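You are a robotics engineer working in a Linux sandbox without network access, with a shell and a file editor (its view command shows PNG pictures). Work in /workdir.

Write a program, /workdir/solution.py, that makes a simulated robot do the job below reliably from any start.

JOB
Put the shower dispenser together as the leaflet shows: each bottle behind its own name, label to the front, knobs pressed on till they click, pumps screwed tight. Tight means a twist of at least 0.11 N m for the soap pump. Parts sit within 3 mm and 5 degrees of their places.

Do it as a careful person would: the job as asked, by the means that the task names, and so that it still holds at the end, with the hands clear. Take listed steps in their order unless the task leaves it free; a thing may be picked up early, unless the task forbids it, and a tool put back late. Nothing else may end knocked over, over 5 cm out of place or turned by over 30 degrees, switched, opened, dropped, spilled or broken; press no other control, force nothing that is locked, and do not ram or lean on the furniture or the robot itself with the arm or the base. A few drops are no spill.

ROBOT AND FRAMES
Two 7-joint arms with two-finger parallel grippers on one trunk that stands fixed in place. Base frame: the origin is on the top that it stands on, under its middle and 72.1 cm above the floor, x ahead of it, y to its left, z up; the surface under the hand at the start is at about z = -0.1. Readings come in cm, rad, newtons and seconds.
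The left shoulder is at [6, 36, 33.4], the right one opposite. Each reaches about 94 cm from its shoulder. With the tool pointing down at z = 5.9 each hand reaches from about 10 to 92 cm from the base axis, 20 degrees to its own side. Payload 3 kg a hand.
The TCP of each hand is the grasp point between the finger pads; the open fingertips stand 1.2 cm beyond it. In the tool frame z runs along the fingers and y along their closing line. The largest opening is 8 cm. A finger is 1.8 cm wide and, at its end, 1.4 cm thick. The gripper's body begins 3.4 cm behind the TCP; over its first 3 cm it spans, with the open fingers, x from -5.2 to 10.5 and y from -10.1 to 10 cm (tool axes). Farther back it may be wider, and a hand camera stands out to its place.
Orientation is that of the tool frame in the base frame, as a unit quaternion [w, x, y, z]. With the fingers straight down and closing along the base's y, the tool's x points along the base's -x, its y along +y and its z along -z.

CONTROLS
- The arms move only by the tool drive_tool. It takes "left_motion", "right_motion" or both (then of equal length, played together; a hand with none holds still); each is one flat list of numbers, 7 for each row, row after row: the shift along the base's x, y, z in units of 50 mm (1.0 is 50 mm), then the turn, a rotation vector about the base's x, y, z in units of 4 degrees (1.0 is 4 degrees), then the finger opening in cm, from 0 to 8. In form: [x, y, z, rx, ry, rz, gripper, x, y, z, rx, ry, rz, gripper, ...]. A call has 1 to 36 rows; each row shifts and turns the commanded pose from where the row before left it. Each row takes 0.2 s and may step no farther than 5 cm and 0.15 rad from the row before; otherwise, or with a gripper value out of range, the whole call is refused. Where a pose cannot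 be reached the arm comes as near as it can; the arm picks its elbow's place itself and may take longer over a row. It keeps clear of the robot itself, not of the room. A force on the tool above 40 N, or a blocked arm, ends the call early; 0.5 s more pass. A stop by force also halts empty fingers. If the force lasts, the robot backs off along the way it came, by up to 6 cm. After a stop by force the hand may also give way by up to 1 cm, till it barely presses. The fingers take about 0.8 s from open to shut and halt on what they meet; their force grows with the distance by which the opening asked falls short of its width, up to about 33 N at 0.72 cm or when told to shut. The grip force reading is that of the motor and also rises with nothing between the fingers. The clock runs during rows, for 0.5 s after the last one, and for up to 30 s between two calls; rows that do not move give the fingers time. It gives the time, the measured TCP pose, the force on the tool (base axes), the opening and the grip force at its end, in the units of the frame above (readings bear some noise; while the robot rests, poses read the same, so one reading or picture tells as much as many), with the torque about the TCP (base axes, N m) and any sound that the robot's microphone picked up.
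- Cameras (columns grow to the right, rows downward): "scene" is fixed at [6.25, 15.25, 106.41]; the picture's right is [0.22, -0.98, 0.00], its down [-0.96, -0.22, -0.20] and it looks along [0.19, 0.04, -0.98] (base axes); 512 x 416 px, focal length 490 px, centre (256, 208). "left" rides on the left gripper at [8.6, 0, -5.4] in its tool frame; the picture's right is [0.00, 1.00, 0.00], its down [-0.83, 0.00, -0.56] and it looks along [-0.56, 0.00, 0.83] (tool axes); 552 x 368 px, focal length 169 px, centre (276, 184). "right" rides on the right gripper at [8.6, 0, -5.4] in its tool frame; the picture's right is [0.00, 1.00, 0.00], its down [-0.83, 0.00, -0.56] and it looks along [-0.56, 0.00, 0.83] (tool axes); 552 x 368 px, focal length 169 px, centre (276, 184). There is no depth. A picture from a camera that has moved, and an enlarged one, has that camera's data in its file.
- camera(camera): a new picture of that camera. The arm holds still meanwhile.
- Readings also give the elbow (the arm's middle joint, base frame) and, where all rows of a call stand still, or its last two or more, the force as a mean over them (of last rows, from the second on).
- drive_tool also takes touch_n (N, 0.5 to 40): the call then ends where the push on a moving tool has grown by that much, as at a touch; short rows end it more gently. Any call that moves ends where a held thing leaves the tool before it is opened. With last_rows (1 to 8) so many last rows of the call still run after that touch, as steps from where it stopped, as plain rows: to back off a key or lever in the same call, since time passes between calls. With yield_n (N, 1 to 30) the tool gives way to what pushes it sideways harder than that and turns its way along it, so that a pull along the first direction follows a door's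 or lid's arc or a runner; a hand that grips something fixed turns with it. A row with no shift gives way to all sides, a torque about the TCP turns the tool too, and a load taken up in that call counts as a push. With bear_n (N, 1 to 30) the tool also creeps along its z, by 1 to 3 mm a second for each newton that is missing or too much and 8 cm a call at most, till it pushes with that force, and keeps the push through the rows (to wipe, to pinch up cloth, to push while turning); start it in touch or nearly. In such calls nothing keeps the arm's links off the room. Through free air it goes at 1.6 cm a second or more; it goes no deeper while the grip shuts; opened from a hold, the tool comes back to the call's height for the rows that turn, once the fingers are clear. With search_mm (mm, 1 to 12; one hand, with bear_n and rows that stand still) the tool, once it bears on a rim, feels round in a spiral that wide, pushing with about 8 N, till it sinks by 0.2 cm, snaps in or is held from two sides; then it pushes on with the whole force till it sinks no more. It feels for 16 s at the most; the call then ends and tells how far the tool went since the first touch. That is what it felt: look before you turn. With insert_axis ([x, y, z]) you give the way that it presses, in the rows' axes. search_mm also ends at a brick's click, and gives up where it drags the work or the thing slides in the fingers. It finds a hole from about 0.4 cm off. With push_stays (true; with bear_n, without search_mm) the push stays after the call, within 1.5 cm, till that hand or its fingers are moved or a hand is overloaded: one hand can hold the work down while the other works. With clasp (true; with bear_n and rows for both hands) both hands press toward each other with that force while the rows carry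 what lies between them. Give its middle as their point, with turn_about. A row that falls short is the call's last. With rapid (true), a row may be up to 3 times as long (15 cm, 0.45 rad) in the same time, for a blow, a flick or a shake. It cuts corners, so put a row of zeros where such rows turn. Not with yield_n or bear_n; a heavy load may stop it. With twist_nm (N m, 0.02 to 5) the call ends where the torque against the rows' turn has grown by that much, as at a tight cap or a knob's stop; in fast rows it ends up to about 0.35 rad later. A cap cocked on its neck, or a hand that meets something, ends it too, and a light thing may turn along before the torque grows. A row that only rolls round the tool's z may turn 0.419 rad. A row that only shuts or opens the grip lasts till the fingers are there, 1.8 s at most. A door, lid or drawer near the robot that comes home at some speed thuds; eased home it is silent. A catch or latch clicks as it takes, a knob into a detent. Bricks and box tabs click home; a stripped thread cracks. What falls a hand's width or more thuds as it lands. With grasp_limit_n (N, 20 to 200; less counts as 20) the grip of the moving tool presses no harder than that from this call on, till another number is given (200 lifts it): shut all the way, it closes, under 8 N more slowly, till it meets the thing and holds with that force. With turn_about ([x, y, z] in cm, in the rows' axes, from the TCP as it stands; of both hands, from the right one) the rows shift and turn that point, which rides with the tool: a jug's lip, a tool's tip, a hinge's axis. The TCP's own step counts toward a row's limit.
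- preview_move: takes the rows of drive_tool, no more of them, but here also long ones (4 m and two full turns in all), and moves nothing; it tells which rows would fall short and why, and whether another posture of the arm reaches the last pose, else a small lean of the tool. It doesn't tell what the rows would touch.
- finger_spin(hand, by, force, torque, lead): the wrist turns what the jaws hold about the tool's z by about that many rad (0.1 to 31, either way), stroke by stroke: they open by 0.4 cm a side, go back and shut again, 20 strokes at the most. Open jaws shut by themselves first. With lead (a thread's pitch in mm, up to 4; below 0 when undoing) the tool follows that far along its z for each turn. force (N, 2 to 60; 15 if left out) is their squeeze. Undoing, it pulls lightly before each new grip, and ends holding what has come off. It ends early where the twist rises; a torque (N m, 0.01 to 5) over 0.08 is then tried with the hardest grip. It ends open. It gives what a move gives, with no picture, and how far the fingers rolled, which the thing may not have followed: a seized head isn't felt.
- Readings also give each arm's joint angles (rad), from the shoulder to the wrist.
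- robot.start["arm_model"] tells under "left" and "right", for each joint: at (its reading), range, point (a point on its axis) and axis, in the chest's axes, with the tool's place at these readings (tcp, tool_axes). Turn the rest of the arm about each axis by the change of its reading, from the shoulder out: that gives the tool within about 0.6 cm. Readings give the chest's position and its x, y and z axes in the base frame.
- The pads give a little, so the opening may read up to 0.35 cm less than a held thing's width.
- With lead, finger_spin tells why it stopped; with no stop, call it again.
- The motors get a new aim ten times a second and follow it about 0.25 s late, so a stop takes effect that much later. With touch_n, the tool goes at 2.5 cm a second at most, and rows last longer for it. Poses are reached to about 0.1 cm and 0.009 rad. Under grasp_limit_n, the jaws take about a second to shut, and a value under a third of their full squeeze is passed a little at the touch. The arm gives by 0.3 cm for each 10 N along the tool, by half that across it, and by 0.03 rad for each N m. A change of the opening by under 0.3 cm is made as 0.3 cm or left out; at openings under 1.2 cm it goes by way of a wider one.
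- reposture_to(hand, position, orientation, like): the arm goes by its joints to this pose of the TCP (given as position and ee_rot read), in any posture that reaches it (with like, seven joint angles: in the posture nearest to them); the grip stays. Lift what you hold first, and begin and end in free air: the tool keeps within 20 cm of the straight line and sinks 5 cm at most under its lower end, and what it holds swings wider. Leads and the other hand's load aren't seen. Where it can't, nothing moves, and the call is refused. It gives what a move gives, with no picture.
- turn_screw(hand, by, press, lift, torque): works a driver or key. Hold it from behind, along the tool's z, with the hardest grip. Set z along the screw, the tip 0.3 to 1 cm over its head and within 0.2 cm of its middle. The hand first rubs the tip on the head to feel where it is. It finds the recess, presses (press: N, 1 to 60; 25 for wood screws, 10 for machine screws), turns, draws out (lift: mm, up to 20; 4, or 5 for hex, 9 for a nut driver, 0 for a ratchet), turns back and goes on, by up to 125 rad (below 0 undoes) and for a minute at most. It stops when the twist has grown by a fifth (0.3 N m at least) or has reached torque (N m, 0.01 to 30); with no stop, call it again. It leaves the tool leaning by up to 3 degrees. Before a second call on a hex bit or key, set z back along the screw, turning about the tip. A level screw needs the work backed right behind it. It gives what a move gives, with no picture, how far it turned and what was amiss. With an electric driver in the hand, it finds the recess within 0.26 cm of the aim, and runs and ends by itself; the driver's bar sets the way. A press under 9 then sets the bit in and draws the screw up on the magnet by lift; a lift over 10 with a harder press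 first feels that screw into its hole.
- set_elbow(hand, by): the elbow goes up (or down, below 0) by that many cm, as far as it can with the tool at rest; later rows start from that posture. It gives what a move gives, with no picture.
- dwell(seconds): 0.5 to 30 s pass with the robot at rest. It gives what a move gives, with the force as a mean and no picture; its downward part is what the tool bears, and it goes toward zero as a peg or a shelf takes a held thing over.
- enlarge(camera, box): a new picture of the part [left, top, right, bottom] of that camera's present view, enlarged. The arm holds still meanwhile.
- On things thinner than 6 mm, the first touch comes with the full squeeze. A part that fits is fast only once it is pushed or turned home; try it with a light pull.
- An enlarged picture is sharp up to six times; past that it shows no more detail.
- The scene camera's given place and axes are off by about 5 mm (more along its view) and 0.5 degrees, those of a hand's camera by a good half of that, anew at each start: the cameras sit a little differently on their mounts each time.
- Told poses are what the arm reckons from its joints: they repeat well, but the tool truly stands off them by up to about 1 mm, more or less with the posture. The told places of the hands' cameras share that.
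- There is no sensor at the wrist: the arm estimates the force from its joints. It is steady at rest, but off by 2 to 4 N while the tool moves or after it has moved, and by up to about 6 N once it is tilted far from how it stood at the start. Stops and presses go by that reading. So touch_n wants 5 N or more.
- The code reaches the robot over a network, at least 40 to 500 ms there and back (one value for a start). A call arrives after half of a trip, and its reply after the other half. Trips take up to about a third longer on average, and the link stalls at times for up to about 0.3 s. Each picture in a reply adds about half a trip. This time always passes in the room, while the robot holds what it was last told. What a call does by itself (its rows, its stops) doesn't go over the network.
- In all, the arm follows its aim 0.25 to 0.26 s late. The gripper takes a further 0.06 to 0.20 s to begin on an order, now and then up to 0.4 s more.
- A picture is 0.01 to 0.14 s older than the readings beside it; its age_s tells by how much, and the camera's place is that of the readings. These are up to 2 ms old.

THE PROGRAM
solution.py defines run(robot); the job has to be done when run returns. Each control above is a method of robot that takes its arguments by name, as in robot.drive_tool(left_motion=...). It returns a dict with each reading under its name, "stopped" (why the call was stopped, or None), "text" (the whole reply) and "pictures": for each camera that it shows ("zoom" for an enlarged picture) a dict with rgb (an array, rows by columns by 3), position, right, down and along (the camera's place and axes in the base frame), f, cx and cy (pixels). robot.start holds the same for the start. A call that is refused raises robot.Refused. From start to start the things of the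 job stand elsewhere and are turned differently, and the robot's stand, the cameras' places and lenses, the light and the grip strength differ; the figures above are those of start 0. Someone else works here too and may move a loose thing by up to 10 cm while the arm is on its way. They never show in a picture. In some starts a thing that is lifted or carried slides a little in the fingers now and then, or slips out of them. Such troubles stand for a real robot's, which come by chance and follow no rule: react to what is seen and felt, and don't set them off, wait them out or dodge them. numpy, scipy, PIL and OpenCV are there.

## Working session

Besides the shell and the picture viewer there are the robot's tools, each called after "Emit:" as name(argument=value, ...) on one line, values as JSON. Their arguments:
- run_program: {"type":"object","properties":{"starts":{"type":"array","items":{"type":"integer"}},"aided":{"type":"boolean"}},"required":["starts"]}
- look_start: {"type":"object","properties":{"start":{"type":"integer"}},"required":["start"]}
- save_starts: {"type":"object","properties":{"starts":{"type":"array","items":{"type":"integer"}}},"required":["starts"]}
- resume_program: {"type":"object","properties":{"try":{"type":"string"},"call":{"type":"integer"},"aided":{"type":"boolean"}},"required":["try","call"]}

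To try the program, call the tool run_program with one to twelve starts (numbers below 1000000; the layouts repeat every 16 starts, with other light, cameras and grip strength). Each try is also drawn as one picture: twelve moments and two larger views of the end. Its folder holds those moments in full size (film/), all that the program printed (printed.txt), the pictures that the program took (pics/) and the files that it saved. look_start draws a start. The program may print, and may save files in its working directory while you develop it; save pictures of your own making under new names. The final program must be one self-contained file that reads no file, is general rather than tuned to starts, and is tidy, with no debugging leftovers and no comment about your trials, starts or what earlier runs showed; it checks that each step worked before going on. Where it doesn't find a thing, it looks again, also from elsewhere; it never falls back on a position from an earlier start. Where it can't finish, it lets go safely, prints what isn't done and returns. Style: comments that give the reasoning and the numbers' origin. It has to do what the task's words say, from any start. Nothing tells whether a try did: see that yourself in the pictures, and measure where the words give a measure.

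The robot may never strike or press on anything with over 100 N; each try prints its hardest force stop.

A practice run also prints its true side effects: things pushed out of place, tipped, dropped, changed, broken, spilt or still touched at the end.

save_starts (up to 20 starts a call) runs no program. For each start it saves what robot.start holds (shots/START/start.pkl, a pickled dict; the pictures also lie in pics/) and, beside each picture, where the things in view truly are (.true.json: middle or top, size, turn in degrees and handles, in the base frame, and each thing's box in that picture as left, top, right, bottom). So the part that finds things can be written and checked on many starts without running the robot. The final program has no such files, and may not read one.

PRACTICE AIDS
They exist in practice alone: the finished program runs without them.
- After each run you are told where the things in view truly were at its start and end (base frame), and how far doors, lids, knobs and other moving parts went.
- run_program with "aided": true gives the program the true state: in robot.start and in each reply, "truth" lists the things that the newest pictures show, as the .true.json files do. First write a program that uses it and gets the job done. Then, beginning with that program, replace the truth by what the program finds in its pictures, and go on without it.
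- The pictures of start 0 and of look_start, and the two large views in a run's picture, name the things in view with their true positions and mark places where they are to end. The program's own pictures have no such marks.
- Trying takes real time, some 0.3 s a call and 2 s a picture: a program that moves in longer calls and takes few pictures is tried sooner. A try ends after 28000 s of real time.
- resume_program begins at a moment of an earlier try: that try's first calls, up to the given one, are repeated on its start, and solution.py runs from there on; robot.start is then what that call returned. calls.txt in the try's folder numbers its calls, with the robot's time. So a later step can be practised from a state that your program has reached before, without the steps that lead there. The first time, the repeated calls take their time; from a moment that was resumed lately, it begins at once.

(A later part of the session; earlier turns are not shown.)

```bash
cd /workdir && cat src/55_kit.py
```

```text
# ---------------------------------------------------------------------------
# The kit: how each part is held and where it belongs
# ---------------------------------------------------------------------------

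def pointing_down(yaw, pitch=0.0):
    """Tool axes with the fingers down. The hand camera looks along the heading yaw; pitch lowers its gaze."""
    return spin(z=yaw) @ spin(y=np.pi + pitch)


ALL_ROUND = rad(np.arange(0, 360, 30))
HALF_TURNS = (0, np.pi)
# A hand may lean about its closing line, which helps near an arm's foot and beside tall things.
LEANS = (0, 0.3, -0.3, 0.6, -0.6)
FINE_LEANS = (*LEANS, 0.15, -0.15, 0.45, -0.45, 0.8, -0.8)


def holds_at(places, yaws, leans=LEANS):
    """(cost, tool pose in the part's frame) for each (x, y, z, cost) place of the grasp point."""
    return [(cost + 3 * abs(lean), shift(x, y, z) @ pointing_down(yaw, lean))
            for x, y, z, cost in places for yaw in yaws for lean in leans]


def resting(shape, axes):
    """The pose of a shape that is turned like this, on the table's top and centred on the origin."""
    corners = apply(axes, shape.corners[shape.corners[:, 2] >= 0])
    return shift(*-corners.mean(0)[:2], -corners[:, 2].min()) @ axes


def lying(shape, roll=0.0, lean=np.pi / 2):
    return resting(shape, spin(y=lean) @ spin(z=roll))


def hand_uppermost(rests, hold):
    return max(rests, key=lambda rest: np.min(HAND_BALLS[:, :3] @ (rest @ hold)[2, :3]))


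# Where to take a part that has fallen over: (distance above its axis, height on the part, cost).
# The distance keeps the fingertips off the table, and the palm off a bottle's body.
FALLEN_GRASPS = {BOTTLE: [(1.4, 6.5, 0), (1.4, 4.0, 0.3), (0, 10.7, 1.0)],
                 KNOB: [(0.55, 1.7, 0), (0.55, 1.0, 0.5), (0, 0.4, 0)],
                 PUMP: [(0.2, 1.2, 0), (0.4, -3.0, 3.0), (0.7, -6.0, 4.0)]}
# (height, width): below that height a part has another width than where it is usually held.
LOWER_WIDTHS = {BOTTLE: [(9.0, 5.2)], PUMP: [(-1.0, 0.5), (2.6, 3.2)]}
# Less good holds for tight corners: a knob off the pads' middle, a bottle from the side, the dish by an end.
SPARE_HOLDS = {KNOB: [(cost, spin(z=yaw) @ hold) for yaw in rad(np.arange(0, 360, 6)) for cost, hold in
                      holds_at([(x, 0, 1.65, 1.0) for x in (0.5, -0.5)], [0], np.arange(-0.9, 0.91, 0.15))],
               BOTTLE: holds_at([(0, 0, 10.7, 0)], ALL_ROUND + rad(15), (*LEANS, 0.9, -0.9, -1.2)),
               DISH: holds_at([(x, 0, 1.8, 1.5) for x in (9.25, -9.25)], rad([90, -90]), LEANS[:3])}


class Part(Thing):
    """A thing that goes into the dispenser."""

    STEEPEST = 0.35     # rad: tilted farther than this it counts as fallen

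    def __init__(self, name, shape, colour, rests, period, width, holds, seats, entry):
        super().__init__(name, shape, colour, rests, period)
        self.width = width          # between the fingers, in its usual holds
        self.holds = self.roomy(holds, 0.1)
        self.fallen = False         # whether it lies so that its usual holds are no use
        self.wedged = False         # whether it lies so close to something that no true hold is left
        self.layovers = 0           # how often in a row it has been left on the table otherwise than upright
        self.seats = seats          # poses in the caddy's frame, all equally right
        self.entry = entry          # how far above its seat it can first touch something
        self.seat = None            # its pose in the caddy's frame, once it is in there
        self.done = False           # seen in its seat and, for a knob or a pump, made fast
        self.doubts = 0             # how often it has looked wrong there
        self.clicked = False        # of a knob
        self.turned = 0.0           # of a pump: how far down its thread it is (rad)
        self.clues = np.zeros(4)    # of a bottle, for each side from the front on: 1 has the label, -1 is bare

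    def lose(self):
        super().lose()
        self.wedged = False

    def width_at(self, hold):
        return next((width for height, width in LOWER_WIDTHS.get(self.shape, []) if hold[2, 3] < height), self.width)

    def span_at(self, hold):
        """The room that it takes between fingers 2.2 cm wide, which is more if they cross it aslant."""
        skew = np.arcsin(min(abs(hold[2, 1]), 0.99))
        return round(min(self.width_at(hold) / np.cos(skew) + 2.2 * np.tan(skew), 2 * self.shape.radius), 1)

    def is_firm(self, hold):
        """Whether this hold is good for more than pulling the part out of a corner."""
        return abs(hold[2, 1]) < 0.2 and hold[2, 3] > -1 and not self.wedged

    def is_ready(self, hold):
        """Whether it can go straight to its seat like this. A pump has to be held by its head for that."""
        return self.facing and self.is_firm(hold) and not (self.fallen and self.shape is PUMP)

    def roomy(self, holds, least):
        """Those of the holds that leave this much room between the part and the hand's body or camera."""
        gaps = Blocks([(self.shape, np.eye(4))]).gap(*carried(np.array([hold for _, hold in holds]), HAND_BALLS))
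        return list(itertools.compress(holds, gaps > least))

    def present_holds(self, cornered):
        if not self.fallen:
            return self.roomy(self.holds + SPARE_HOLDS.get(self.shape, []) * cornered, 0.1)
        return [(cost, hold) for cost, hold in self.roomy(self.fallen_holds(cornered), 0.4)
                if tilt(self.pose @ hold) > 1.9 and self.span_at(hold) < 6.7]

    def makeshift_holds(self, random):
        """Its holds made shallower and tipped out of true, at random. They will do to pull it into the open."""
        holds, blocks, found = self.present_holds(True), Blocks([(self.shape, np.eye(4))]), []
        for k in random.choice(len(holds), 3000 * bool(holds)):
            (cost, hold), twist = holds[k], random.uniform(-1, 1, 3) * (0.4, 0.5, 0.25)
            hold = hold @ shift(z=0.5) @ spin(*twist) @ shift(z=-random.uniform(0.5, 0.8))
            by_rim = self.shape is DISH and self.width_at(hold) < 1
            if self.width_at(hold) < 1.5 * self.width_at(holds[k][1]) and self.span_at(hold) < 6.7 \
                    and (by_rim or blocks.gap(*carried(hold[None], finger_balls(self.span_at(hold) + 0.8))) > 0):
                found.append((cost + np.abs(twist) @ (8, 1, 8), hold))
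        return found and self.roomy(found, 0.4)

    def fallen_holds(self, cornered):
        """It is best taken with the hand leaning toward its top, so that the hand can also stand it up."""
        sides = ALL_ROUND[::3] if self.shape is BOTTLE else ALL_ROUND if tilt(self.pose) > 2.7 else \
            np.arctan2(self.pose[2, 1], self.pose[2, 0]) + np.array([0, 0.3, -0.3] if cornered else [0])
        skews = np.arange(-3, 4) * 0.3 if cornered and tilt(self.pose) < 2.7 and self.shape is not KNOB else [0]
        holds = [(cost + 2.5 * abs(lean - 0.8) + 4 * abs(skew) ** 0.3,
                  spin(z=side) @ shift(x, 0, z) @ spin(x=skew) @ pointing_down(yaw, lean * np.cos(yaw)))
                 for side in sides for x, z, cost in FALLEN_GRASPS[self.shape] for skew in skews
                 for yaw in HALF_TURNS for lean in np.arange(0.05, 3.0, 0.3 if skew else 0.15)]
        if cornered and self.shape is KNOB:     # it is small enough to be pinched any way round
            above = inverse(self.pose) @ frame(self.middle + 0.6 * UP)
            holds += [(5 + abs(lean), above @ pointing_down(yaw, lean))
                      for yaw in rad(np.arange(0, 360, 8)) for lean in np.arange(-1, 1.01, 0.125)]
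        return holds

    def stopovers(self, hold):
        """(cost, pose on the table) of the ways to leave the fallen part if this hold cannot stand it up."""
        # Lying in the open it offers better holds. A knob let go leaning by less than 40 degrees rights itself.
        rolls = rad(np.arange(0, 360, 90 if self.shape is BOTTLE else 10))
        return [(cost, hand_uppermost([lying(self.shape, roll, lean) for roll in rolls], hold))
                for lean, cost in [(np.pi / 2, 8)] + [(0.45, 2), (2.1, 10)] * (self.shape is KNOB)]

    @property
    def facing(self):
        """Whether it is known which side is its front."""
        return self.shape is not BOTTLE or self.clues[0] > self.clues[1:].max() + 0.3


class Slab(Part):
    """The dish or the bar. Fallen, it is taken by one end, turned over in the air and laid down far end first."""

    STEEPEST = 0.5

    def width_at(self, hold):
        by_rim = abs(hold[1, 3]) > 1.65 or abs(hold[0, 3]) > 9
        return self.width if by_rim else np.ptp(self.shape.corners[:, 1:] @ hold[1:3, 1])

    def span_at(self, hold):
        return round(self.width_at(hold), 1)

    def is_firm(self, hold):
        return np.abs(hold[1:3, 1]).max() > 0.95 and not self.wedged

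    def is_ready(self, hold):
        return self.is_firm(hold) and not self.fallen

    def fallen_holds(self, cornered):
        holds = []
        for side in ALL_ROUND[::1 if cornered else 3]:
            middle = frame(self.shape.middle) @ spin(x=side)
            # On edge the pads have to cover the dish's rim; else they go as deep as the table lets them.
            above = 1.5 if abs(np.sin(side)) > 0.95 else 1.5 - np.ptp(self.shape.corners @ middle[:3, 2]) / 2
            holds += [(2.5 * abs(lean - 1.1) + (8.2 - x) / 2 + 4 * abs(np.sin(2 * side)),
                       middle @ spin(z=end) @ shift(x, 0, above) @ pointing_down(yaw, lean * np.cos(yaw)))
                      for end in HALF_TURNS for x in (8.2, 4, 0) for yaw in HALF_TURNS
                      for lean in np.arange(-0.6, 1.6, 0.15)]
        return holds

    def stopovers(self, hold):
        # Let go with one end on the table, it falls flat. The steep slopes need the fingers at the upper end.
        slopes = [0.2, -0.2, 0.4, -0.4] + [-np.sign(hold[0, 3]) * s for s in (0.6, 0.8, 1.0) if abs(hold[0, 3]) > 3]
        sloping = [(5 * abs(slope), lying(self.shape, lean=slope)) for slope in slopes if self.is_firm(hold)]
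        return sloping + [(14, hand_uppermost([resting(self.shape, spin(x=side)) for side in ALL_ROUND], hold))]


class Kit:
    def __init__(self):
        upright, on_edge = [np.eye(4)], spin(x=np.pi / 2)
        self.leaflet = Thing("leaflet", LEAFLET, "print", upright)
        self.caddy = Thing("caddy", CADDY, "dark", upright)
        self.rack = Thing("rack", RACK, "wood", upright)
        # No finger fits between the seated dish and the wall behind it, so it is pinched by its front rim,
        # with the fingertips just above the caddy's lip. Held far from its middle it tends to droop.
        self.dish = Slab("drip dish", DISH, "pale", [*upright, resting(DISH, on_edge)], np.pi, 0.3,
                         holds_at([(x, y, 1.8, x * x / 16) for x in (0, 3.5, -3.5, 7, -7) for y in (1.85, -1.85)],
                                  HALF_TURNS, FINE_LEANS),
                         [shift(0, DISH_Y, FLOOR) @ spin(z=yaw) for yaw in HALF_TURNS], 3.3)
        # By the neck, so that the hand may face any way. The name plates will give the seats.
        self.bottles = [Part(f"{name} bottle", BOTTLE, colour, [*upright, lying(BOTTLE)], np.pi / 2, 2.4,
                             holds_at([(0, 0, 10.7, 0)], ALL_ROUND), [], 4.0) for colour, name in BOTTLE_NAMES.items()]
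        # The fingertips stay above its underside, which comes to lie on the bottles.
        self.bar = Slab("locking bar", BAR, "pale", [shift(z=BAR_REST), *upright, resting(BAR, on_edge)], np.pi, 4.0,
                        holds_at([(x, 0, 1.33, abs(x) / 2) for x in (0, 1.5, -1.5, 5.3, -5.3)], HALF_TURNS, FINE_LEANS),
                        [shift(0, ROW_Y, SHOULDER) @ spin(z=yaw) for yaw in HALF_TURNS], 2.9)
        self.knobs = [Part(f"{nth} knob", KNOB, "pale", [*upright, lying(KNOB)], 0, 1.9,
                           holds_at([(0, 0, 1.5, 0)], rad(np.arange(0, 360, 10)), FINE_LEANS),
                           [shift(x, ROW_Y, SHOULDER + BAR_THICK) @ spin(z=yaw)
                            for x in (-POST_X, POST_X) for yaw in ALL_ROUND], 1.4) for nth in ("first", "second")]
        # By the head, with the nozzle between the fingers: at the collar they would sweep into the knobs.
        # Tightening turns a bottle through its play of about 2 degrees, so the nozzle starts a little ahead.
        self.pumps = [Part(f"{nth} pump", PUMP, "dark",
                           [shift(z=RACK_HIGH), *(lying(PUMP, roll) for roll in HALF_TURNS)], 2 * np.pi, 2.3,
                           holds_at([(0, 0, 4.0, 0)], rad([90, -90]), (0,))
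                           + holds_at([(0, 0, 4.0, 0.5)], rad([65, 90, 115, -65, -90, -115])),
                           [shift(x, ROW_Y, THREAD_TOP) @ spin(z=0.02) for x in (-PITCH, 0, PITCH)], TUBE + 1.2)
                      for nth in ("first", "second", "third")]
        self.parts = [self.dish, *self.bottles, self.bar, *self.knobs, *self.pumps]     # in the leaflet's order
        self.things = [self.leaflet, self.caddy, self.rack, *self.parts]

    def seated(self):
        return [part for part in self.parts if part.seat is not None]

    def free_seats(self, part):
        taken = [other.seat for other in self.seated() if other is not part and other.shape is part.shape]
        return [seat for seat in part.seats if all(apart(seat, other) > 2 for other in taken)]

    def put(self, part, seat):
        part.seat, part.pose = seat, self.caddy.pose @ seat
        part.askew = part.fallen = False

    def seat_under(self, part):
        """The free seat that the part is in, within 3 mm and 5 degrees, or None. A loose knob stands higher."""
        for seat in self.free_seats(part) * bool(part.facing):
            off = inverse(self.caddy.pose @ seat) @ part.pose
            angle, rise = (tilt(off), 1.0) if part.shape is KNOB else (angle_between(off, np.eye(4)), 0.3)
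            if np.hypot(*off[:2, 3]) < 0.3 and abs(off[2, 3]) < rise and angle < rad(5):
                return seat
        return None

    def dispenser(self):
        """The caddy with all that is in it, as one thing to look for."""
        caddy = self.caddy
        solids = [apply(part.seat, solid) for part in self.seated() for solid in part.shape.solids]
        whole = Thing("caddy", Shape(CADDY.solids + solids, 0.5), "print", caddy.rests) if solids else copy.copy(caddy)
        whole.pose = caddy.last_pose if caddy.pose is None else caddy.pose
        return whole

    def lose_caddy(self):
        for thing in (self.caddy, *self.seated()):
            thing.lose()

    def move_caddy(self, pose):
        self.caddy.pose = pose
        for part in self.seated():
            part.pose = pose @ part.seat
```

```bash
cd /workdir && cp solution.py dev/final_v2.py; grep -n "DEV\|checkpoint\|dump(\|show(" solution.py | head
```

```text
(no output)
```

Emit:
run_program(starts=[2000,2001,2002,2003,2004,2005,2006,2007,2008,2009,2010,2011])

```text
start 2000: the program ran to its end; ended at 1001 s after 538 calls; force stops 1, the hardest at 40 N; side effects: none; picture: runs/050_start2000/film.png
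truly, at the start (base frame, cm): dispenser caddy middle [39.4, 28.3, 6.0], turned -102.0 degrees; drip dish middle [16.3, 7.1, 0.7], turned -77.0 degrees; shampoo bottle middle [28.1, 55.7, 5.9], turned -43.0 degrees; conditioner bottle middle [14.3, 57.1, 5.9], turned -129.0 degrees; body wash bottle middle [28.8, 44.9, 5.9], turned -89.0 degrees; locking bar middle [37.1, 56.2, 1.3], turned -84.0 degrees; lock knob middle [23.1, 6.1, 1.0], turned -102.0 degrees; lock knob middle [36.1, -1.5, 1.0], turned -98.0 degrees; soap pump middle [41.9, 6.4, 7.2], turned -84.0 degrees; soap pump middle [42.6, -0.5, 7.2], turned -84.0 degrees; soap pump middle [43.3, -7.5, 7.2], turned -84.0 degrees; leaflet middle [59.0, 33.9, 13.2], turned -85.0 degrees
truly, at the end (base frame, cm): dispenser caddy middle [39.4, 28.3, 6.0], turned -102.0 degrees; drip dish middle [36.7, 28.8, 1.5], turned 78.0 degrees; shampoo bottle middle [43.0, 34.5, 6.7], turned -103.0 degrees; conditioner bottle middle [41.6, 27.9, 6.7], turned -103.0 degrees; body wash bottle middle [40.2, 21.2, 6.7], turned -103.0 degrees; locking bar middle [41.5, 27.8, 10.2], turned -102.0 degrees; lock knob middle [43.8, 38.4, 11.6], turned -24.0 degrees; lock knob middle [39.4, 17.3, 11.6], turned -47.0 degrees; soap pump middle [39.2, 21.4, 8.7], turned -103.0 degrees; soap pump middle [40.6, 28.1, 8.7], turned -103.0 degrees; soap pump middle [42.0, 34.7, 8.7], turned -102.0 degrees; leaflet middle [59.0, 33.9, 13.2], turned -85.0 degrees
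The dispenser is put together.

start 2001: the program ran to its end; ended at 1159 s after 535 calls; force stops 0; side effects: none; picture: runs/050_start2001/film.png
truly, at the start (base frame, cm): dispenser caddy middle [37.7, 24.5, 5.6], turned -68.0 degrees; drip dish middle [22.1, 9.9, 0.3], turned -81.0 degrees; shampoo bottle middle [20.1, 53.1, 5.5], turned -82.0 degrees; conditioner bottle middle [27.5, 64.0, 5.5], turned -132.0 degrees; body wash bottle middle [29.6, 42.9, 5.5], turned -104.0 degrees; locking bar middle [38.9, 53.1, 0.9], turned -91.0 degrees; lock knob middle [34.8, 7.3, 0.6], turned -99.0 degrees; lock knob middle [29.6, 5.3, 0.6], turned -114.0 degrees; soap pump middle [38.3, 3.1, 6.8], turned -91.0 degrees; soap pump middle [38.2, -3.9, 6.8], turned -91.0 degrees; soap pump middle [38.1, -10.9, 6.8], turned -91.0 degrees; leaflet middle [59.4, 28.4, 12.8], turned -89.0 degrees
truly, at the end (base frame, cm): dispenser caddy middle [37.7, 24.5, 5.6], turned -68.0 degrees; drip dish middle [35.1, 23.4, 1.1], turned -69.0 degrees; shampoo bottle middle [37.3, 31.6, 6.3], turned -70.0 degrees; conditioner bottle middle [39.8, 25.3, 6.3], turned -70.0 degrees; body wash bottle middle [42.3, 19.0, 6.3], turned -70.0 degrees; locking bar middle [39.8, 25.3, 9.8], turned 112.0 degrees; lock knob middle [35.8, 35.3, 11.2], turned 104.0 degrees; lock knob middle [43.8, 15.3, 11.2], turned -123.0 degrees; soap pump middle [38.9, 25.0, 8.3], turned -70.0 degrees; soap pump middle [41.4, 18.6, 8.3], turned -69.0 degrees; soap pump middle [36.4, 31.3, 8.3], turned -69.0 degrees; leaflet middle [59.4, 28.4, 12.8], turned -89.0 degrees
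The dispenser is put together.

start 2002: the program ran to its end; ended at 911 s after 541 calls; force stops 0; side effects: none; picture: runs/050_start2002/film.png
truly, at the start (base frame, cm): dispenser caddy middle [40.7, -19.9, 5.7], turned -82.0 degrees; drip dish middle [29.3, -40.5, 0.4], turned -75.0 degrees; shampoo bottle middle [23.4, 5.8, 5.6], turned -66.0 degrees; conditioner bottle middle [26.1, 17.1, 5.6], turned -66.0 degrees; body wash bottle middle [15.9, -12.8, 5.6], turned -105.0 degrees; locking bar middle [39.6, 8.2, 1.0], turned -84.0 degrees; lock knob middle [38.3, -38.4, 0.7], turned -95.0 degrees; lock knob middle [39.3, -51.8, 0.7], turned -117.0 degrees; soap pump middle [44.9, -41.6, 6.9], turned -84.0 degrees; soap pump middle [45.7, -48.5, 6.9], turned -84.0 degrees; soap pump middle [46.4, -55.5, 6.9], turned -84.0 degrees; leaflet middle [59.2, -25.0, 12.9], turned -84.0 degrees
truly, at the end (base frame, cm): dispenser caddy middle [40.7, -19.9, 5.7], turned -82.0 degrees; drip dish middle [37.9, -20.4, 1.2], turned 99.0 degrees; shampoo bottle middle [41.9, -12.8, 6.4], turned -83.0 degrees; conditioner bottle middle [42.9, -19.6, 6.4], turned -83.0 degrees; body wash bottle middle [43.9, -26.3, 6.4], turned -83.0 degrees; locking bar middle [42.9, -19.6, 9.9], turned -82.0 degrees; lock knob middle [41.3, -8.9, 11.3], turned -150.0 degrees; lock knob middle [44.5, -30.2, 11.3], turned 10.0 degrees; soap pump middle [41.9, -19.7, 8.4], turned -82.0 degrees; soap pump middle [42.9, -26.4, 8.4], turned -82.0 degrees; soap pump middle [40.9, -13.0, 8.4], turned -82.0 degrees; leaflet middle [59.2, -25.0, 12.9], turned -84.0 degrees
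The dispenser is put together.

start 2003: the program ran to its end; ended at 894 s after 539 calls; force stops 0; side effects: none; picture: runs/050_start2003/film.png
truly, at the start (base frame, cm): dispenser caddy middle [39.1, -25.3, 5.7], turned -94.0 degrees; drip dish middle [23.6, -50.3, 0.5], turned -57.0 degrees; shampoo bottle middle [16.3, -5.7, 5.7], turned -70.0 degrees; conditioner bottle middle [30.5, 14.1, 5.7], turned -106.0 degrees; body wash bottle middle [29.0, -2.5, 5.7], turned -113.0 degrees; locking bar middle [41.3, 6.2, 1.0], turned -87.0 degrees; lock knob middle [33.4, -46.6, 0.7], turned -102.0 degrees; lock knob middle [34.2, -55.7, 0.7], turned -62.0 degrees; soap pump middle [42.8, -44.5, 7.0], turned -89.0 degrees; soap pump middle [42.9, -51.5, 7.0], turned -89.0 degrees; soap pump middle [43.1, -58.4, 7.0], turned -89.0 degrees; leaflet middle [63.2, -15.7, 13.0], turned -80.0 degrees
truly, at the end (base frame, cm): dispenser caddy middle [39.1, -25.4, 5.7], turned -94.0 degrees; drip dish middle [36.4, -25.2, 1.3], turned 86.0 degrees; shampoo bottle middle [41.8, -18.7, 6.5], turned -95.0 degrees; conditioner bottle middle [41.4, -25.5, 6.5], turned -95.0 degrees; body wash bottle middle [40.9, -32.3, 6.5], turned -95.0 degrees; locking bar middle [41.4, -25.5, 9.9], turned -94.0 degrees; lock knob middle [42.1, -14.7, 11.4], turned -74.0 degrees; lock knob middle [40.7, -36.3, 11.4], turned -91.0 degrees; soap pump middle [40.8, -18.6, 8.5], turned -94.0 degrees; soap pump middle [40.4, -25.4, 8.5], turned -94.0 degrees; soap pump middle [39.9, -32.2, 8.5], turned -95.0 degrees; leaflet middle [63.2, -15.7, 13.0], turned -80.0 degrees
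The dispenser is put together.

start 2004: the program ran to its end; ended at 1184 s after 599 calls; force stops 1, the hardest at 40 N; side effects: none; picture: runs/050_start2004/film.png
truly, at the start (base frame, cm): dispenser caddy middle [39.7, -20.9, 5.2], turned -63.0 degrees; drip dish middle [21.3, -45.5, -0.1], turned -73.0 degrees; shampoo bottle middle [31.1, 10.2, 5.1], turned -77.0 degrees; conditioner bottle middle [19.7, 11.1, 5.1], turned -118.0 degrees; body wash bottle middle [22.7, -3.3, 5.1], turned -79.0 degrees; locking bar middle [44.3, 10.0, 0.5], turned -96.0 degrees; lock knob middle [23.1, -30.2, 0.2], turned -125.0 degrees; lock knob middle [29.9, -47.1, 0.2], turned -107.0 degrees; soap pump middle [39.5, -40.5, 6.4], turned -95.0 degrees; soap pump middle [38.8, -47.5, 6.4], turned -95.0 degrees; soap pump middle [38.2, -54.5, 6.4], turned -95.0 degrees; leaflet middle [63.5, -32.3, 12.4], turned -95.0 degrees
truly, at the end (base frame, cm): dispenser caddy middle [39.7, -20.9, 5.2], turned -63.0 degrees; drip dish middle [37.3, -22.2, 0.7], turned 117.0 degrees; shampoo bottle middle [38.7, -13.8, 5.9], turned -65.0 degrees; conditioner bottle middle [41.8, -19.9, 5.9], turned -65.0 degrees; body wash bottle middle [44.8, -25.9, 5.9], turned -65.0 degrees; locking bar middle [41.7, -19.9, 9.4], turned 117.0 degrees; lock knob middle [36.9, -10.2, 10.8], turned -72.0 degrees; lock knob middle [46.6, -29.5, 10.8], turned -21.0 degrees; soap pump middle [40.9, -20.3, 7.9], turned -63.0 degrees; soap pump middle [37.8, -14.2, 7.9], turned -65.0 degrees; soap pump middle [43.9, -26.4, 7.9], turned -65.0 degrees; leaflet middle [63.5, -32.3, 12.4], turned -95.0 degrees
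drip dish: the drip dish has slid in the fingers, so its way is planned anew
drip dish: the drip dish cannot be brought to its place as it is held
drip dish: stopped in row 5 (right hand): the force on the tool changed by as much as was asked; the commanded pose now lies on the row's line, as far along as the tool got
drip dish: the drip dish has slid in the fingers, so its way is planned anew
The dispenser is put together.

start 2005: the program ran to its end; ended at 985 s after 599 calls; force stops 0; side effects: none; picture: runs/050_start2005/film.png
truly, at the start (base frame, cm): dispenser caddy middle [29.7, -21.5, 5.3], turned -74.0 degrees; drip dish middle [20.1, -53.7, 0.1], turned -96.0 degrees; shampoo bottle middle [14.5, -3.4, 5.3], turned -66.0 degrees; conditioner bottle middle [20.9, 10.4, 5.3], turned -86.0 degrees; body wash bottle middle [15.5, -12.6, 5.3], turned -84.0 degrees; locking bar middle [37.3, 5.4, 0.6], turned -93.0 degrees; lock knob middle [31.0, -39.0, 0.3], turned -97.0 degrees; soap pump middle [34.7, -44.5, 6.6], turned -93.0 degrees; soap pump middle [34.3, -51.5, 6.6], turned -93.0 degrees; soap pump middle [34.0, -58.5, 6.6], turned -93.0 degrees; leaflet middle [52.8, -14.6, 12.6], turned -92.0 degrees
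truly, at the end (base frame, cm): dispenser caddy middle [29.7, -21.5, 5.3], turned -74.0 degrees; drip dish middle [27.0, -22.2, 0.9], turned 106.0 degrees; shampoo bottle middle [30.0, -14.3, 6.1], turned -75.0 degrees; conditioner bottle middle [31.9, -20.9, 6.1], turned -75.0 degrees; body wash bottle middle [33.8, -27.4, 6.1], turned -75.0 degrees; locking bar middle [31.8, -20.9, 9.5], turned 106.0 degrees; lock knob middle [28.8, -10.5, 11.0], turned 101.0 degrees; lock knob middle [34.9, -31.2, 11.0], turned -72.0 degrees; soap pump middle [30.9, -21.1, 8.1], turned -74.0 degrees; soap pump middle [29.0, -14.6, 8.1], turned -74.0 degrees; soap pump middle [32.8, -27.7, 8.1], turned -74.0 degrees; leaflet middle [52.8, -14.6, 12.6], turned -92.0 degrees
The dispenser is put together.

start 2006: the program ran to its end; ended at 924 s after 551 calls; force stops 0; side effects: none; picture: runs/050_start2006/film.png
truly, at the start (base frame, cm): dispenser caddy middle [36.9, -14.2, 5.6], turned -105.0 degrees; drip dish middle [24.1, -42.4, 0.3], turned -68.0 degrees; shampoo bottle middle [17.1, 12.4, 5.5], turned -72.0 degrees; conditioner bottle middle [31.4, 14.9, 5.5], turned -136.0 degrees; body wash bottle middle [19.5, 1.8, 5.5], turned -119.0 degrees; locking bar middle [39.6, 14.7, 0.9], turned -90.0 degrees; lock knob middle [34.0, -33.8, 0.6], turned -70.0 degrees; lock knob middle [33.2, -40.7, 0.6], turned -122.0 degrees; soap pump middle [39.9, -35.3, 6.8], turned -90.0 degrees; soap pump middle [39.9, -42.3, 6.8], turned -90.0 degrees; soap pump middle [40.0, -49.3, 6.8], turned -90.0 degrees; leaflet middle [60.9, -15.6, 12.8], turned -81.0 degrees
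truly, at the end (base frame, cm): dispenser caddy middle [36.8, -14.2, 5.6], turned -104.0 degrees; drip dish middle [34.0, -13.6, 1.1], turned 75.0 degrees; shampoo bottle middle [40.7, -8.2, 6.3], turned -106.0 degrees; conditioner bottle middle [39.0, -14.8, 6.3], turned -106.0 degrees; body wash bottle middle [37.3, -21.4, 6.3], turned -105.0 degrees; locking bar middle [39.0, -14.7, 9.8], turned -104.0 degrees; lock knob middle [36.3, -25.2, 11.2], turned -89.0 degrees; lock knob middle [41.7, -4.3, 11.2], turned -162.0 degrees; soap pump middle [39.7, -7.9, 8.3], turned -105.0 degrees; soap pump middle [38.0, -14.5, 8.3], turned -104.0 degrees; soap pump middle [36.4, -21.1, 8.3], turned -105.0 degrees; leaflet middle [60.9, -15.6, 12.8], turned -81.0 degrees
The dispenser is put together.

start 2007: the program ran to its end; ended at 1025 s after 603 calls; force stops 0; side effects: none; picture: runs/050_start2007/film.png
truly, at the start (base frame, cm): dispenser caddy middle [33.5, -24.8, 5.7], turned -98.0 degrees; drip dish middle [17.9, -46.3, 0.4], turned -94.0 degrees; shampoo bottle middle [18.1, 6.4, 5.6], turned -72.0 degrees; conditioner bottle middle [14.1, 15.3, 5.6], turned -76.0 degrees; locking bar middle [36.3, 6.3, 1.0], turned -92.0 degrees; lock knob middle [28.1, -43.2, 0.7], turned -92.0 degrees; lock knob middle [24.5, -52.4, 0.7], turned -115.0 degrees; soap pump middle [34.6, -43.7, 6.9], turned -92.0 degrees; soap pump middle [34.4, -50.7, 6.9], turned -92.0 degrees; soap pump middle [34.2, -57.7, 6.9], turned -92.0 degrees; leaflet middle [58.3, -19.9, 12.9], turned -97.0 degrees
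truly, at the end (base frame, cm): dispenser caddy middle [33.5, -24.8, 5.7], turned -98.0 degrees; drip dish middle [30.7, -24.4, 1.2], turned -98.0 degrees; shampoo bottle middle [36.7, -18.4, 6.4], turned -100.0 degrees; conditioner bottle middle [35.7, -25.1, 6.4], turned -100.0 degrees; body wash bottle middle [34.8, -31.8, 6.4], turned -100.0 degrees; locking bar middle [35.8, -25.1, 9.9], turned -98.0 degrees; lock knob middle [34.2, -35.8, 11.3], turned 107.0 degrees; lock knob middle [37.3, -14.4, 11.3], turned -39.0 degrees; soap pump middle [35.7, -18.2, 8.4], turned -98.0 degrees; soap pump middle [34.7, -24.9, 8.4], turned -99.0 degrees; soap pump middle [33.8, -31.6, 8.4], turned -100.0 degrees; leaflet middle [58.3, -19.9, 12.9], turned -97.0 degrees
The dispenser is put together.

start 2008: the program ran to its end; ended at 1135 s after 572 calls; force stops 0; side effects: none; picture: runs/050_start2008/film.png
truly, at the start (base frame, cm): dispenser caddy middle [40.2, -17.0, 5.6], turned -62.0 degrees; drip dish middle [25.0, -39.6, 0.3], turned -99.0 degrees; shampoo bottle middle [14.1, 10.0, 5.5], turned -45.0 degrees; conditioner bottle middle [28.1, 12.0, 5.5], turned -112.0 degrees; body wash bottle middle [20.8, -5.3, 5.5], turned -48.0 degrees; locking bar middle [37.4, 12.0, 0.9], turned -86.0 degrees; lock knob middle [33.9, -34.9, 0.6], turned -89.0 degrees; lock knob middle [32.4, -46.9, 0.6], turned -60.0 degrees; soap pump middle [40.9, -37.9, 6.8], turned -86.0 degrees; soap pump middle [41.4, -44.9, 6.8], turned -86.0 degrees; soap pump middle [41.8, -51.9, 6.8], turned -86.0 degrees; leaflet middle [61.7, -17.3, 12.8], turned -86.0 degrees
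truly, at the end (base frame, cm): dispenser caddy middle [40.2, -16.9, 5.6], turned -62.0 degrees; drip dish middle [37.7, -18.2, 1.1], turned -62.0 degrees; shampoo bottle middle [39.0, -9.9, 6.3], turned -64.0 degrees; conditioner bottle middle [42.2, -15.9, 6.3], turned -64.0 degrees; body wash bottle middle [45.4, -21.9, 6.3], turned -64.0 degrees; locking bar middle [42.2, -15.9, 9.8], turned -62.0 degrees; lock knob middle [47.3, -25.4, 11.2], turned -124.0 degrees; lock knob middle [37.2, -6.4, 11.2], turned -17.0 degrees; soap pump middle [38.1, -10.3, 8.3], turned -63.0 degrees; soap pump middle [41.3, -16.4, 8.3], turned -63.0 degrees; soap pump middle [44.5, -22.4, 8.3], turned -63.0 degrees; leaflet middle [61.7, -17.3, 12.8], turned -86.0 degrees
The dispenser is put together.

start 2009: the program ran to its end; ended at 1153 s after 638 calls; force stops 0; side effects: none; picture: runs/050_start2009/film.png
truly, at the start (base frame, cm): dispenser caddy middle [26.9, -14.1, 5.6], turned -53.0 degrees; drip dish middle [33.3, -41.6, 0.3], turned -73.0 degrees; shampoo bottle middle [6.1, 9.6, 5.5], turned -8.0 degrees; conditioner bottle middle [-3.8, 19.7, 5.5], turned -77.0 degrees; body wash bottle middle [5.6, -10.1, 5.5], turned -34.0 degrees; locking bar middle [12.8, 15.5, 0.9], turned -42.0 degrees; lock knob middle [42.9, -26.8, 0.6], turned -42.0 degrees; lock knob middle [43.8, -34.7, 0.6], turned -44.0 degrees; soap pump middle [46.3, -21.3, 6.8], turned -47.0 degrees; soap pump middle [51.0, -26.5, 6.8], turned -47.0 degrees; soap pump middle [55.8, -31.6, 6.8], turned -47.0 degrees; leaflet middle [44.0, 5.2, 12.8], turned -50.0 degrees
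truly, at the end (base frame, cm): dispenser caddy middle [26.9, -14.1, 5.6], turned -53.0 degrees; drip dish middle [24.6, -15.8, 1.1], turned 127.0 degrees; shampoo bottle middle [24.6, -7.3, 6.3], turned -54.0 degrees; conditioner bottle middle [28.7, -12.7, 6.3], turned -54.0 degrees; body wash bottle middle [32.8, -18.1, 6.3], turned -54.0 degrees; locking bar middle [28.7, -12.7, 9.8], turned -53.0 degrees; lock knob middle [35.2, -21.3, 11.2], turned 25.0 degrees; lock knob middle [22.2, -4.1, 11.2], turned 24.0 degrees; soap pump middle [32.0, -18.7, 8.3], turned -53.0 degrees; soap pump middle [27.9, -13.3, 8.3], turned -53.0 degrees; soap pump middle [23.8, -7.9, 8.3], turned -53.0 degrees; leaflet middle [44.0, 5.2, 12.8], turned -50.0 degrees
drip dish: the drip dish is not where it was
The dispenser is put together.

start 2010: the program ran to its end; ended at 1175 s after 578 calls; force stops 0; side effects: none; picture: runs/050_start2010/film.png
truly, at the start (base frame, cm): dispenser caddy middle [39.2, -21.3, 5.0], turned -67.0 degrees; drip dish middle [17.7, -44.0, -0.2], turned -101.0 degrees; shampoo bottle middle [19.3, 9.8, 5.0], turned -54.0 degrees; conditioner bottle middle [34.0, 10.6, 5.0], turned -116.0 degrees; body wash bottle middle [22.4, -10.3, 5.0], turned -109.0 degrees; locking bar middle [42.4, 10.1, 0.3], turned -95.0 degrees; lock knob middle [32.0, -37.0, 0.0], turned -69.0 degrees; lock knob middle [28.5, -45.1, 0.0], turned -115.0 degrees; soap pump middle [37.3, -40.4, 6.3], turned -96.0 degrees; soap pump middle [36.6, -47.3, 6.3], turned -96.0 degrees; soap pump middle [35.9, -54.3, 6.3], turned -96.0 degrees; leaflet middle [61.9, -19.2, 12.3], turned -96.0 degrees
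truly, at the end (base frame, cm): dispenser caddy middle [39.2, -21.3, 5.0], turned -67.0 degrees; drip dish middle [36.6, -22.5, 0.6], turned 114.0 degrees; shampoo bottle middle [38.5, -14.2, 5.8], turned -68.0 degrees; conditioner bottle middle [41.2, -20.4, 5.8], turned -68.0 degrees; body wash bottle middle [44.0, -26.6, 5.8], turned -68.0 degrees; locking bar middle [41.2, -20.5, 9.3], turned -67.0 degrees; lock knob middle [36.9, -10.5, 10.7], turned -72.0 degrees; lock knob middle [45.5, -30.3, 10.7], turned 171.0 degrees; soap pump middle [43.0, -27.0, 7.8], turned -67.0 degrees; soap pump middle [40.3, -20.8, 7.8], turned -67.0 degrees; soap pump middle [37.6, -14.5, 7.8], turned -67.0 degrees; leaflet middle [61.9, -19.2, 12.3], turned -96.0 degrees
The dispenser is put together.

start 2011: the program ran to its end; ended at 1197 s after 614 calls; force stops 1, the hardest at 107 N; side effects: none; picture: runs/050_start2011/film.png
truly, at the start (base frame, cm): dispenser caddy middle [35.6, -16.7, 5.7], turned -96.0 degrees; drip dish middle [18.8, -31.8, 0.5], turned -110.0 degrees; shampoo bottle middle [20.5, -1.0, 5.7], turned -90.0 degrees; conditioner bottle middle [34.8, 9.1, 5.7], turned -86.0 degrees; body wash bottle middle [28.0, 1.5, 5.7], turned -79.0 degrees; locking bar middle [43.1, 9.4, 1.0], turned -93.0 degrees; lock knob middle [28.3, -39.8, 0.7], turned -87.0 degrees; lock knob middle [26.5, -48.6, 0.7], turned -60.0 degrees; soap pump middle [40.8, -40.6, 7.0], turned -93.0 degrees; soap pump middle [40.4, -47.6, 7.0], turned -93.0 degrees; soap pump middle [40.1, -54.6, 7.0], turned -93.0 degrees; leaflet middle [56.0, -23.5, 13.0], turned -93.0 degrees
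truly, at the end (base frame, cm): dispenser caddy middle [35.6, -16.7, 5.7], turned -96.0 degrees; drip dish middle [32.8, -16.4, 1.3], turned 84.0 degrees; shampoo bottle middle [38.5, -10.2, 6.5], turned -98.0 degrees; conditioner bottle middle [37.8, -17.0, 6.5], turned -98.0 degrees; body wash bottle middle [37.1, -23.7, 6.5], turned -98.0 degrees; locking bar middle [37.8, -16.9, 10.0], turned -96.0 degrees; lock knob middle [36.6, -27.7, 11.4], turned -88.0 degrees; lock knob middle [39.0, -6.2, 11.4], turned -98.0 degrees; soap pump middle [36.8, -16.9, 8.5], turned -96.0 degrees; soap pump middle [37.6, -10.1, 8.5], turned -97.0 degrees; soap pump middle [36.1, -23.6, 8.5], turned -96.0 degrees; leaflet middle [56.0, -23.5, 13.0], turned -93.0 degrees
locking bar: the locking bar slipped out of the fingers
second knob: stopped (right hand): the force on the tool passed its limit at 107 N (the readings are from after the stop); the commanded pose is now the measured one
The dispenser is put together.
```

```bash
cd /workdir; ls runs/050_start2011 | head; ls runs/050_start2011/pics | wc -l; head -5 runs/050_start2011/calls.txt; grep -n -i "stop\|limit" runs/050_start2011/calls.txt | head -30
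```

```text
calls.txt
film
film.png
pics
printed.txt
solution.py
228
1 2.8 s drive_tool
2 5.6 s drive_tool
3 7.7 s reposture_to
4 9.0 s dwell
5 9.3 s camera
```

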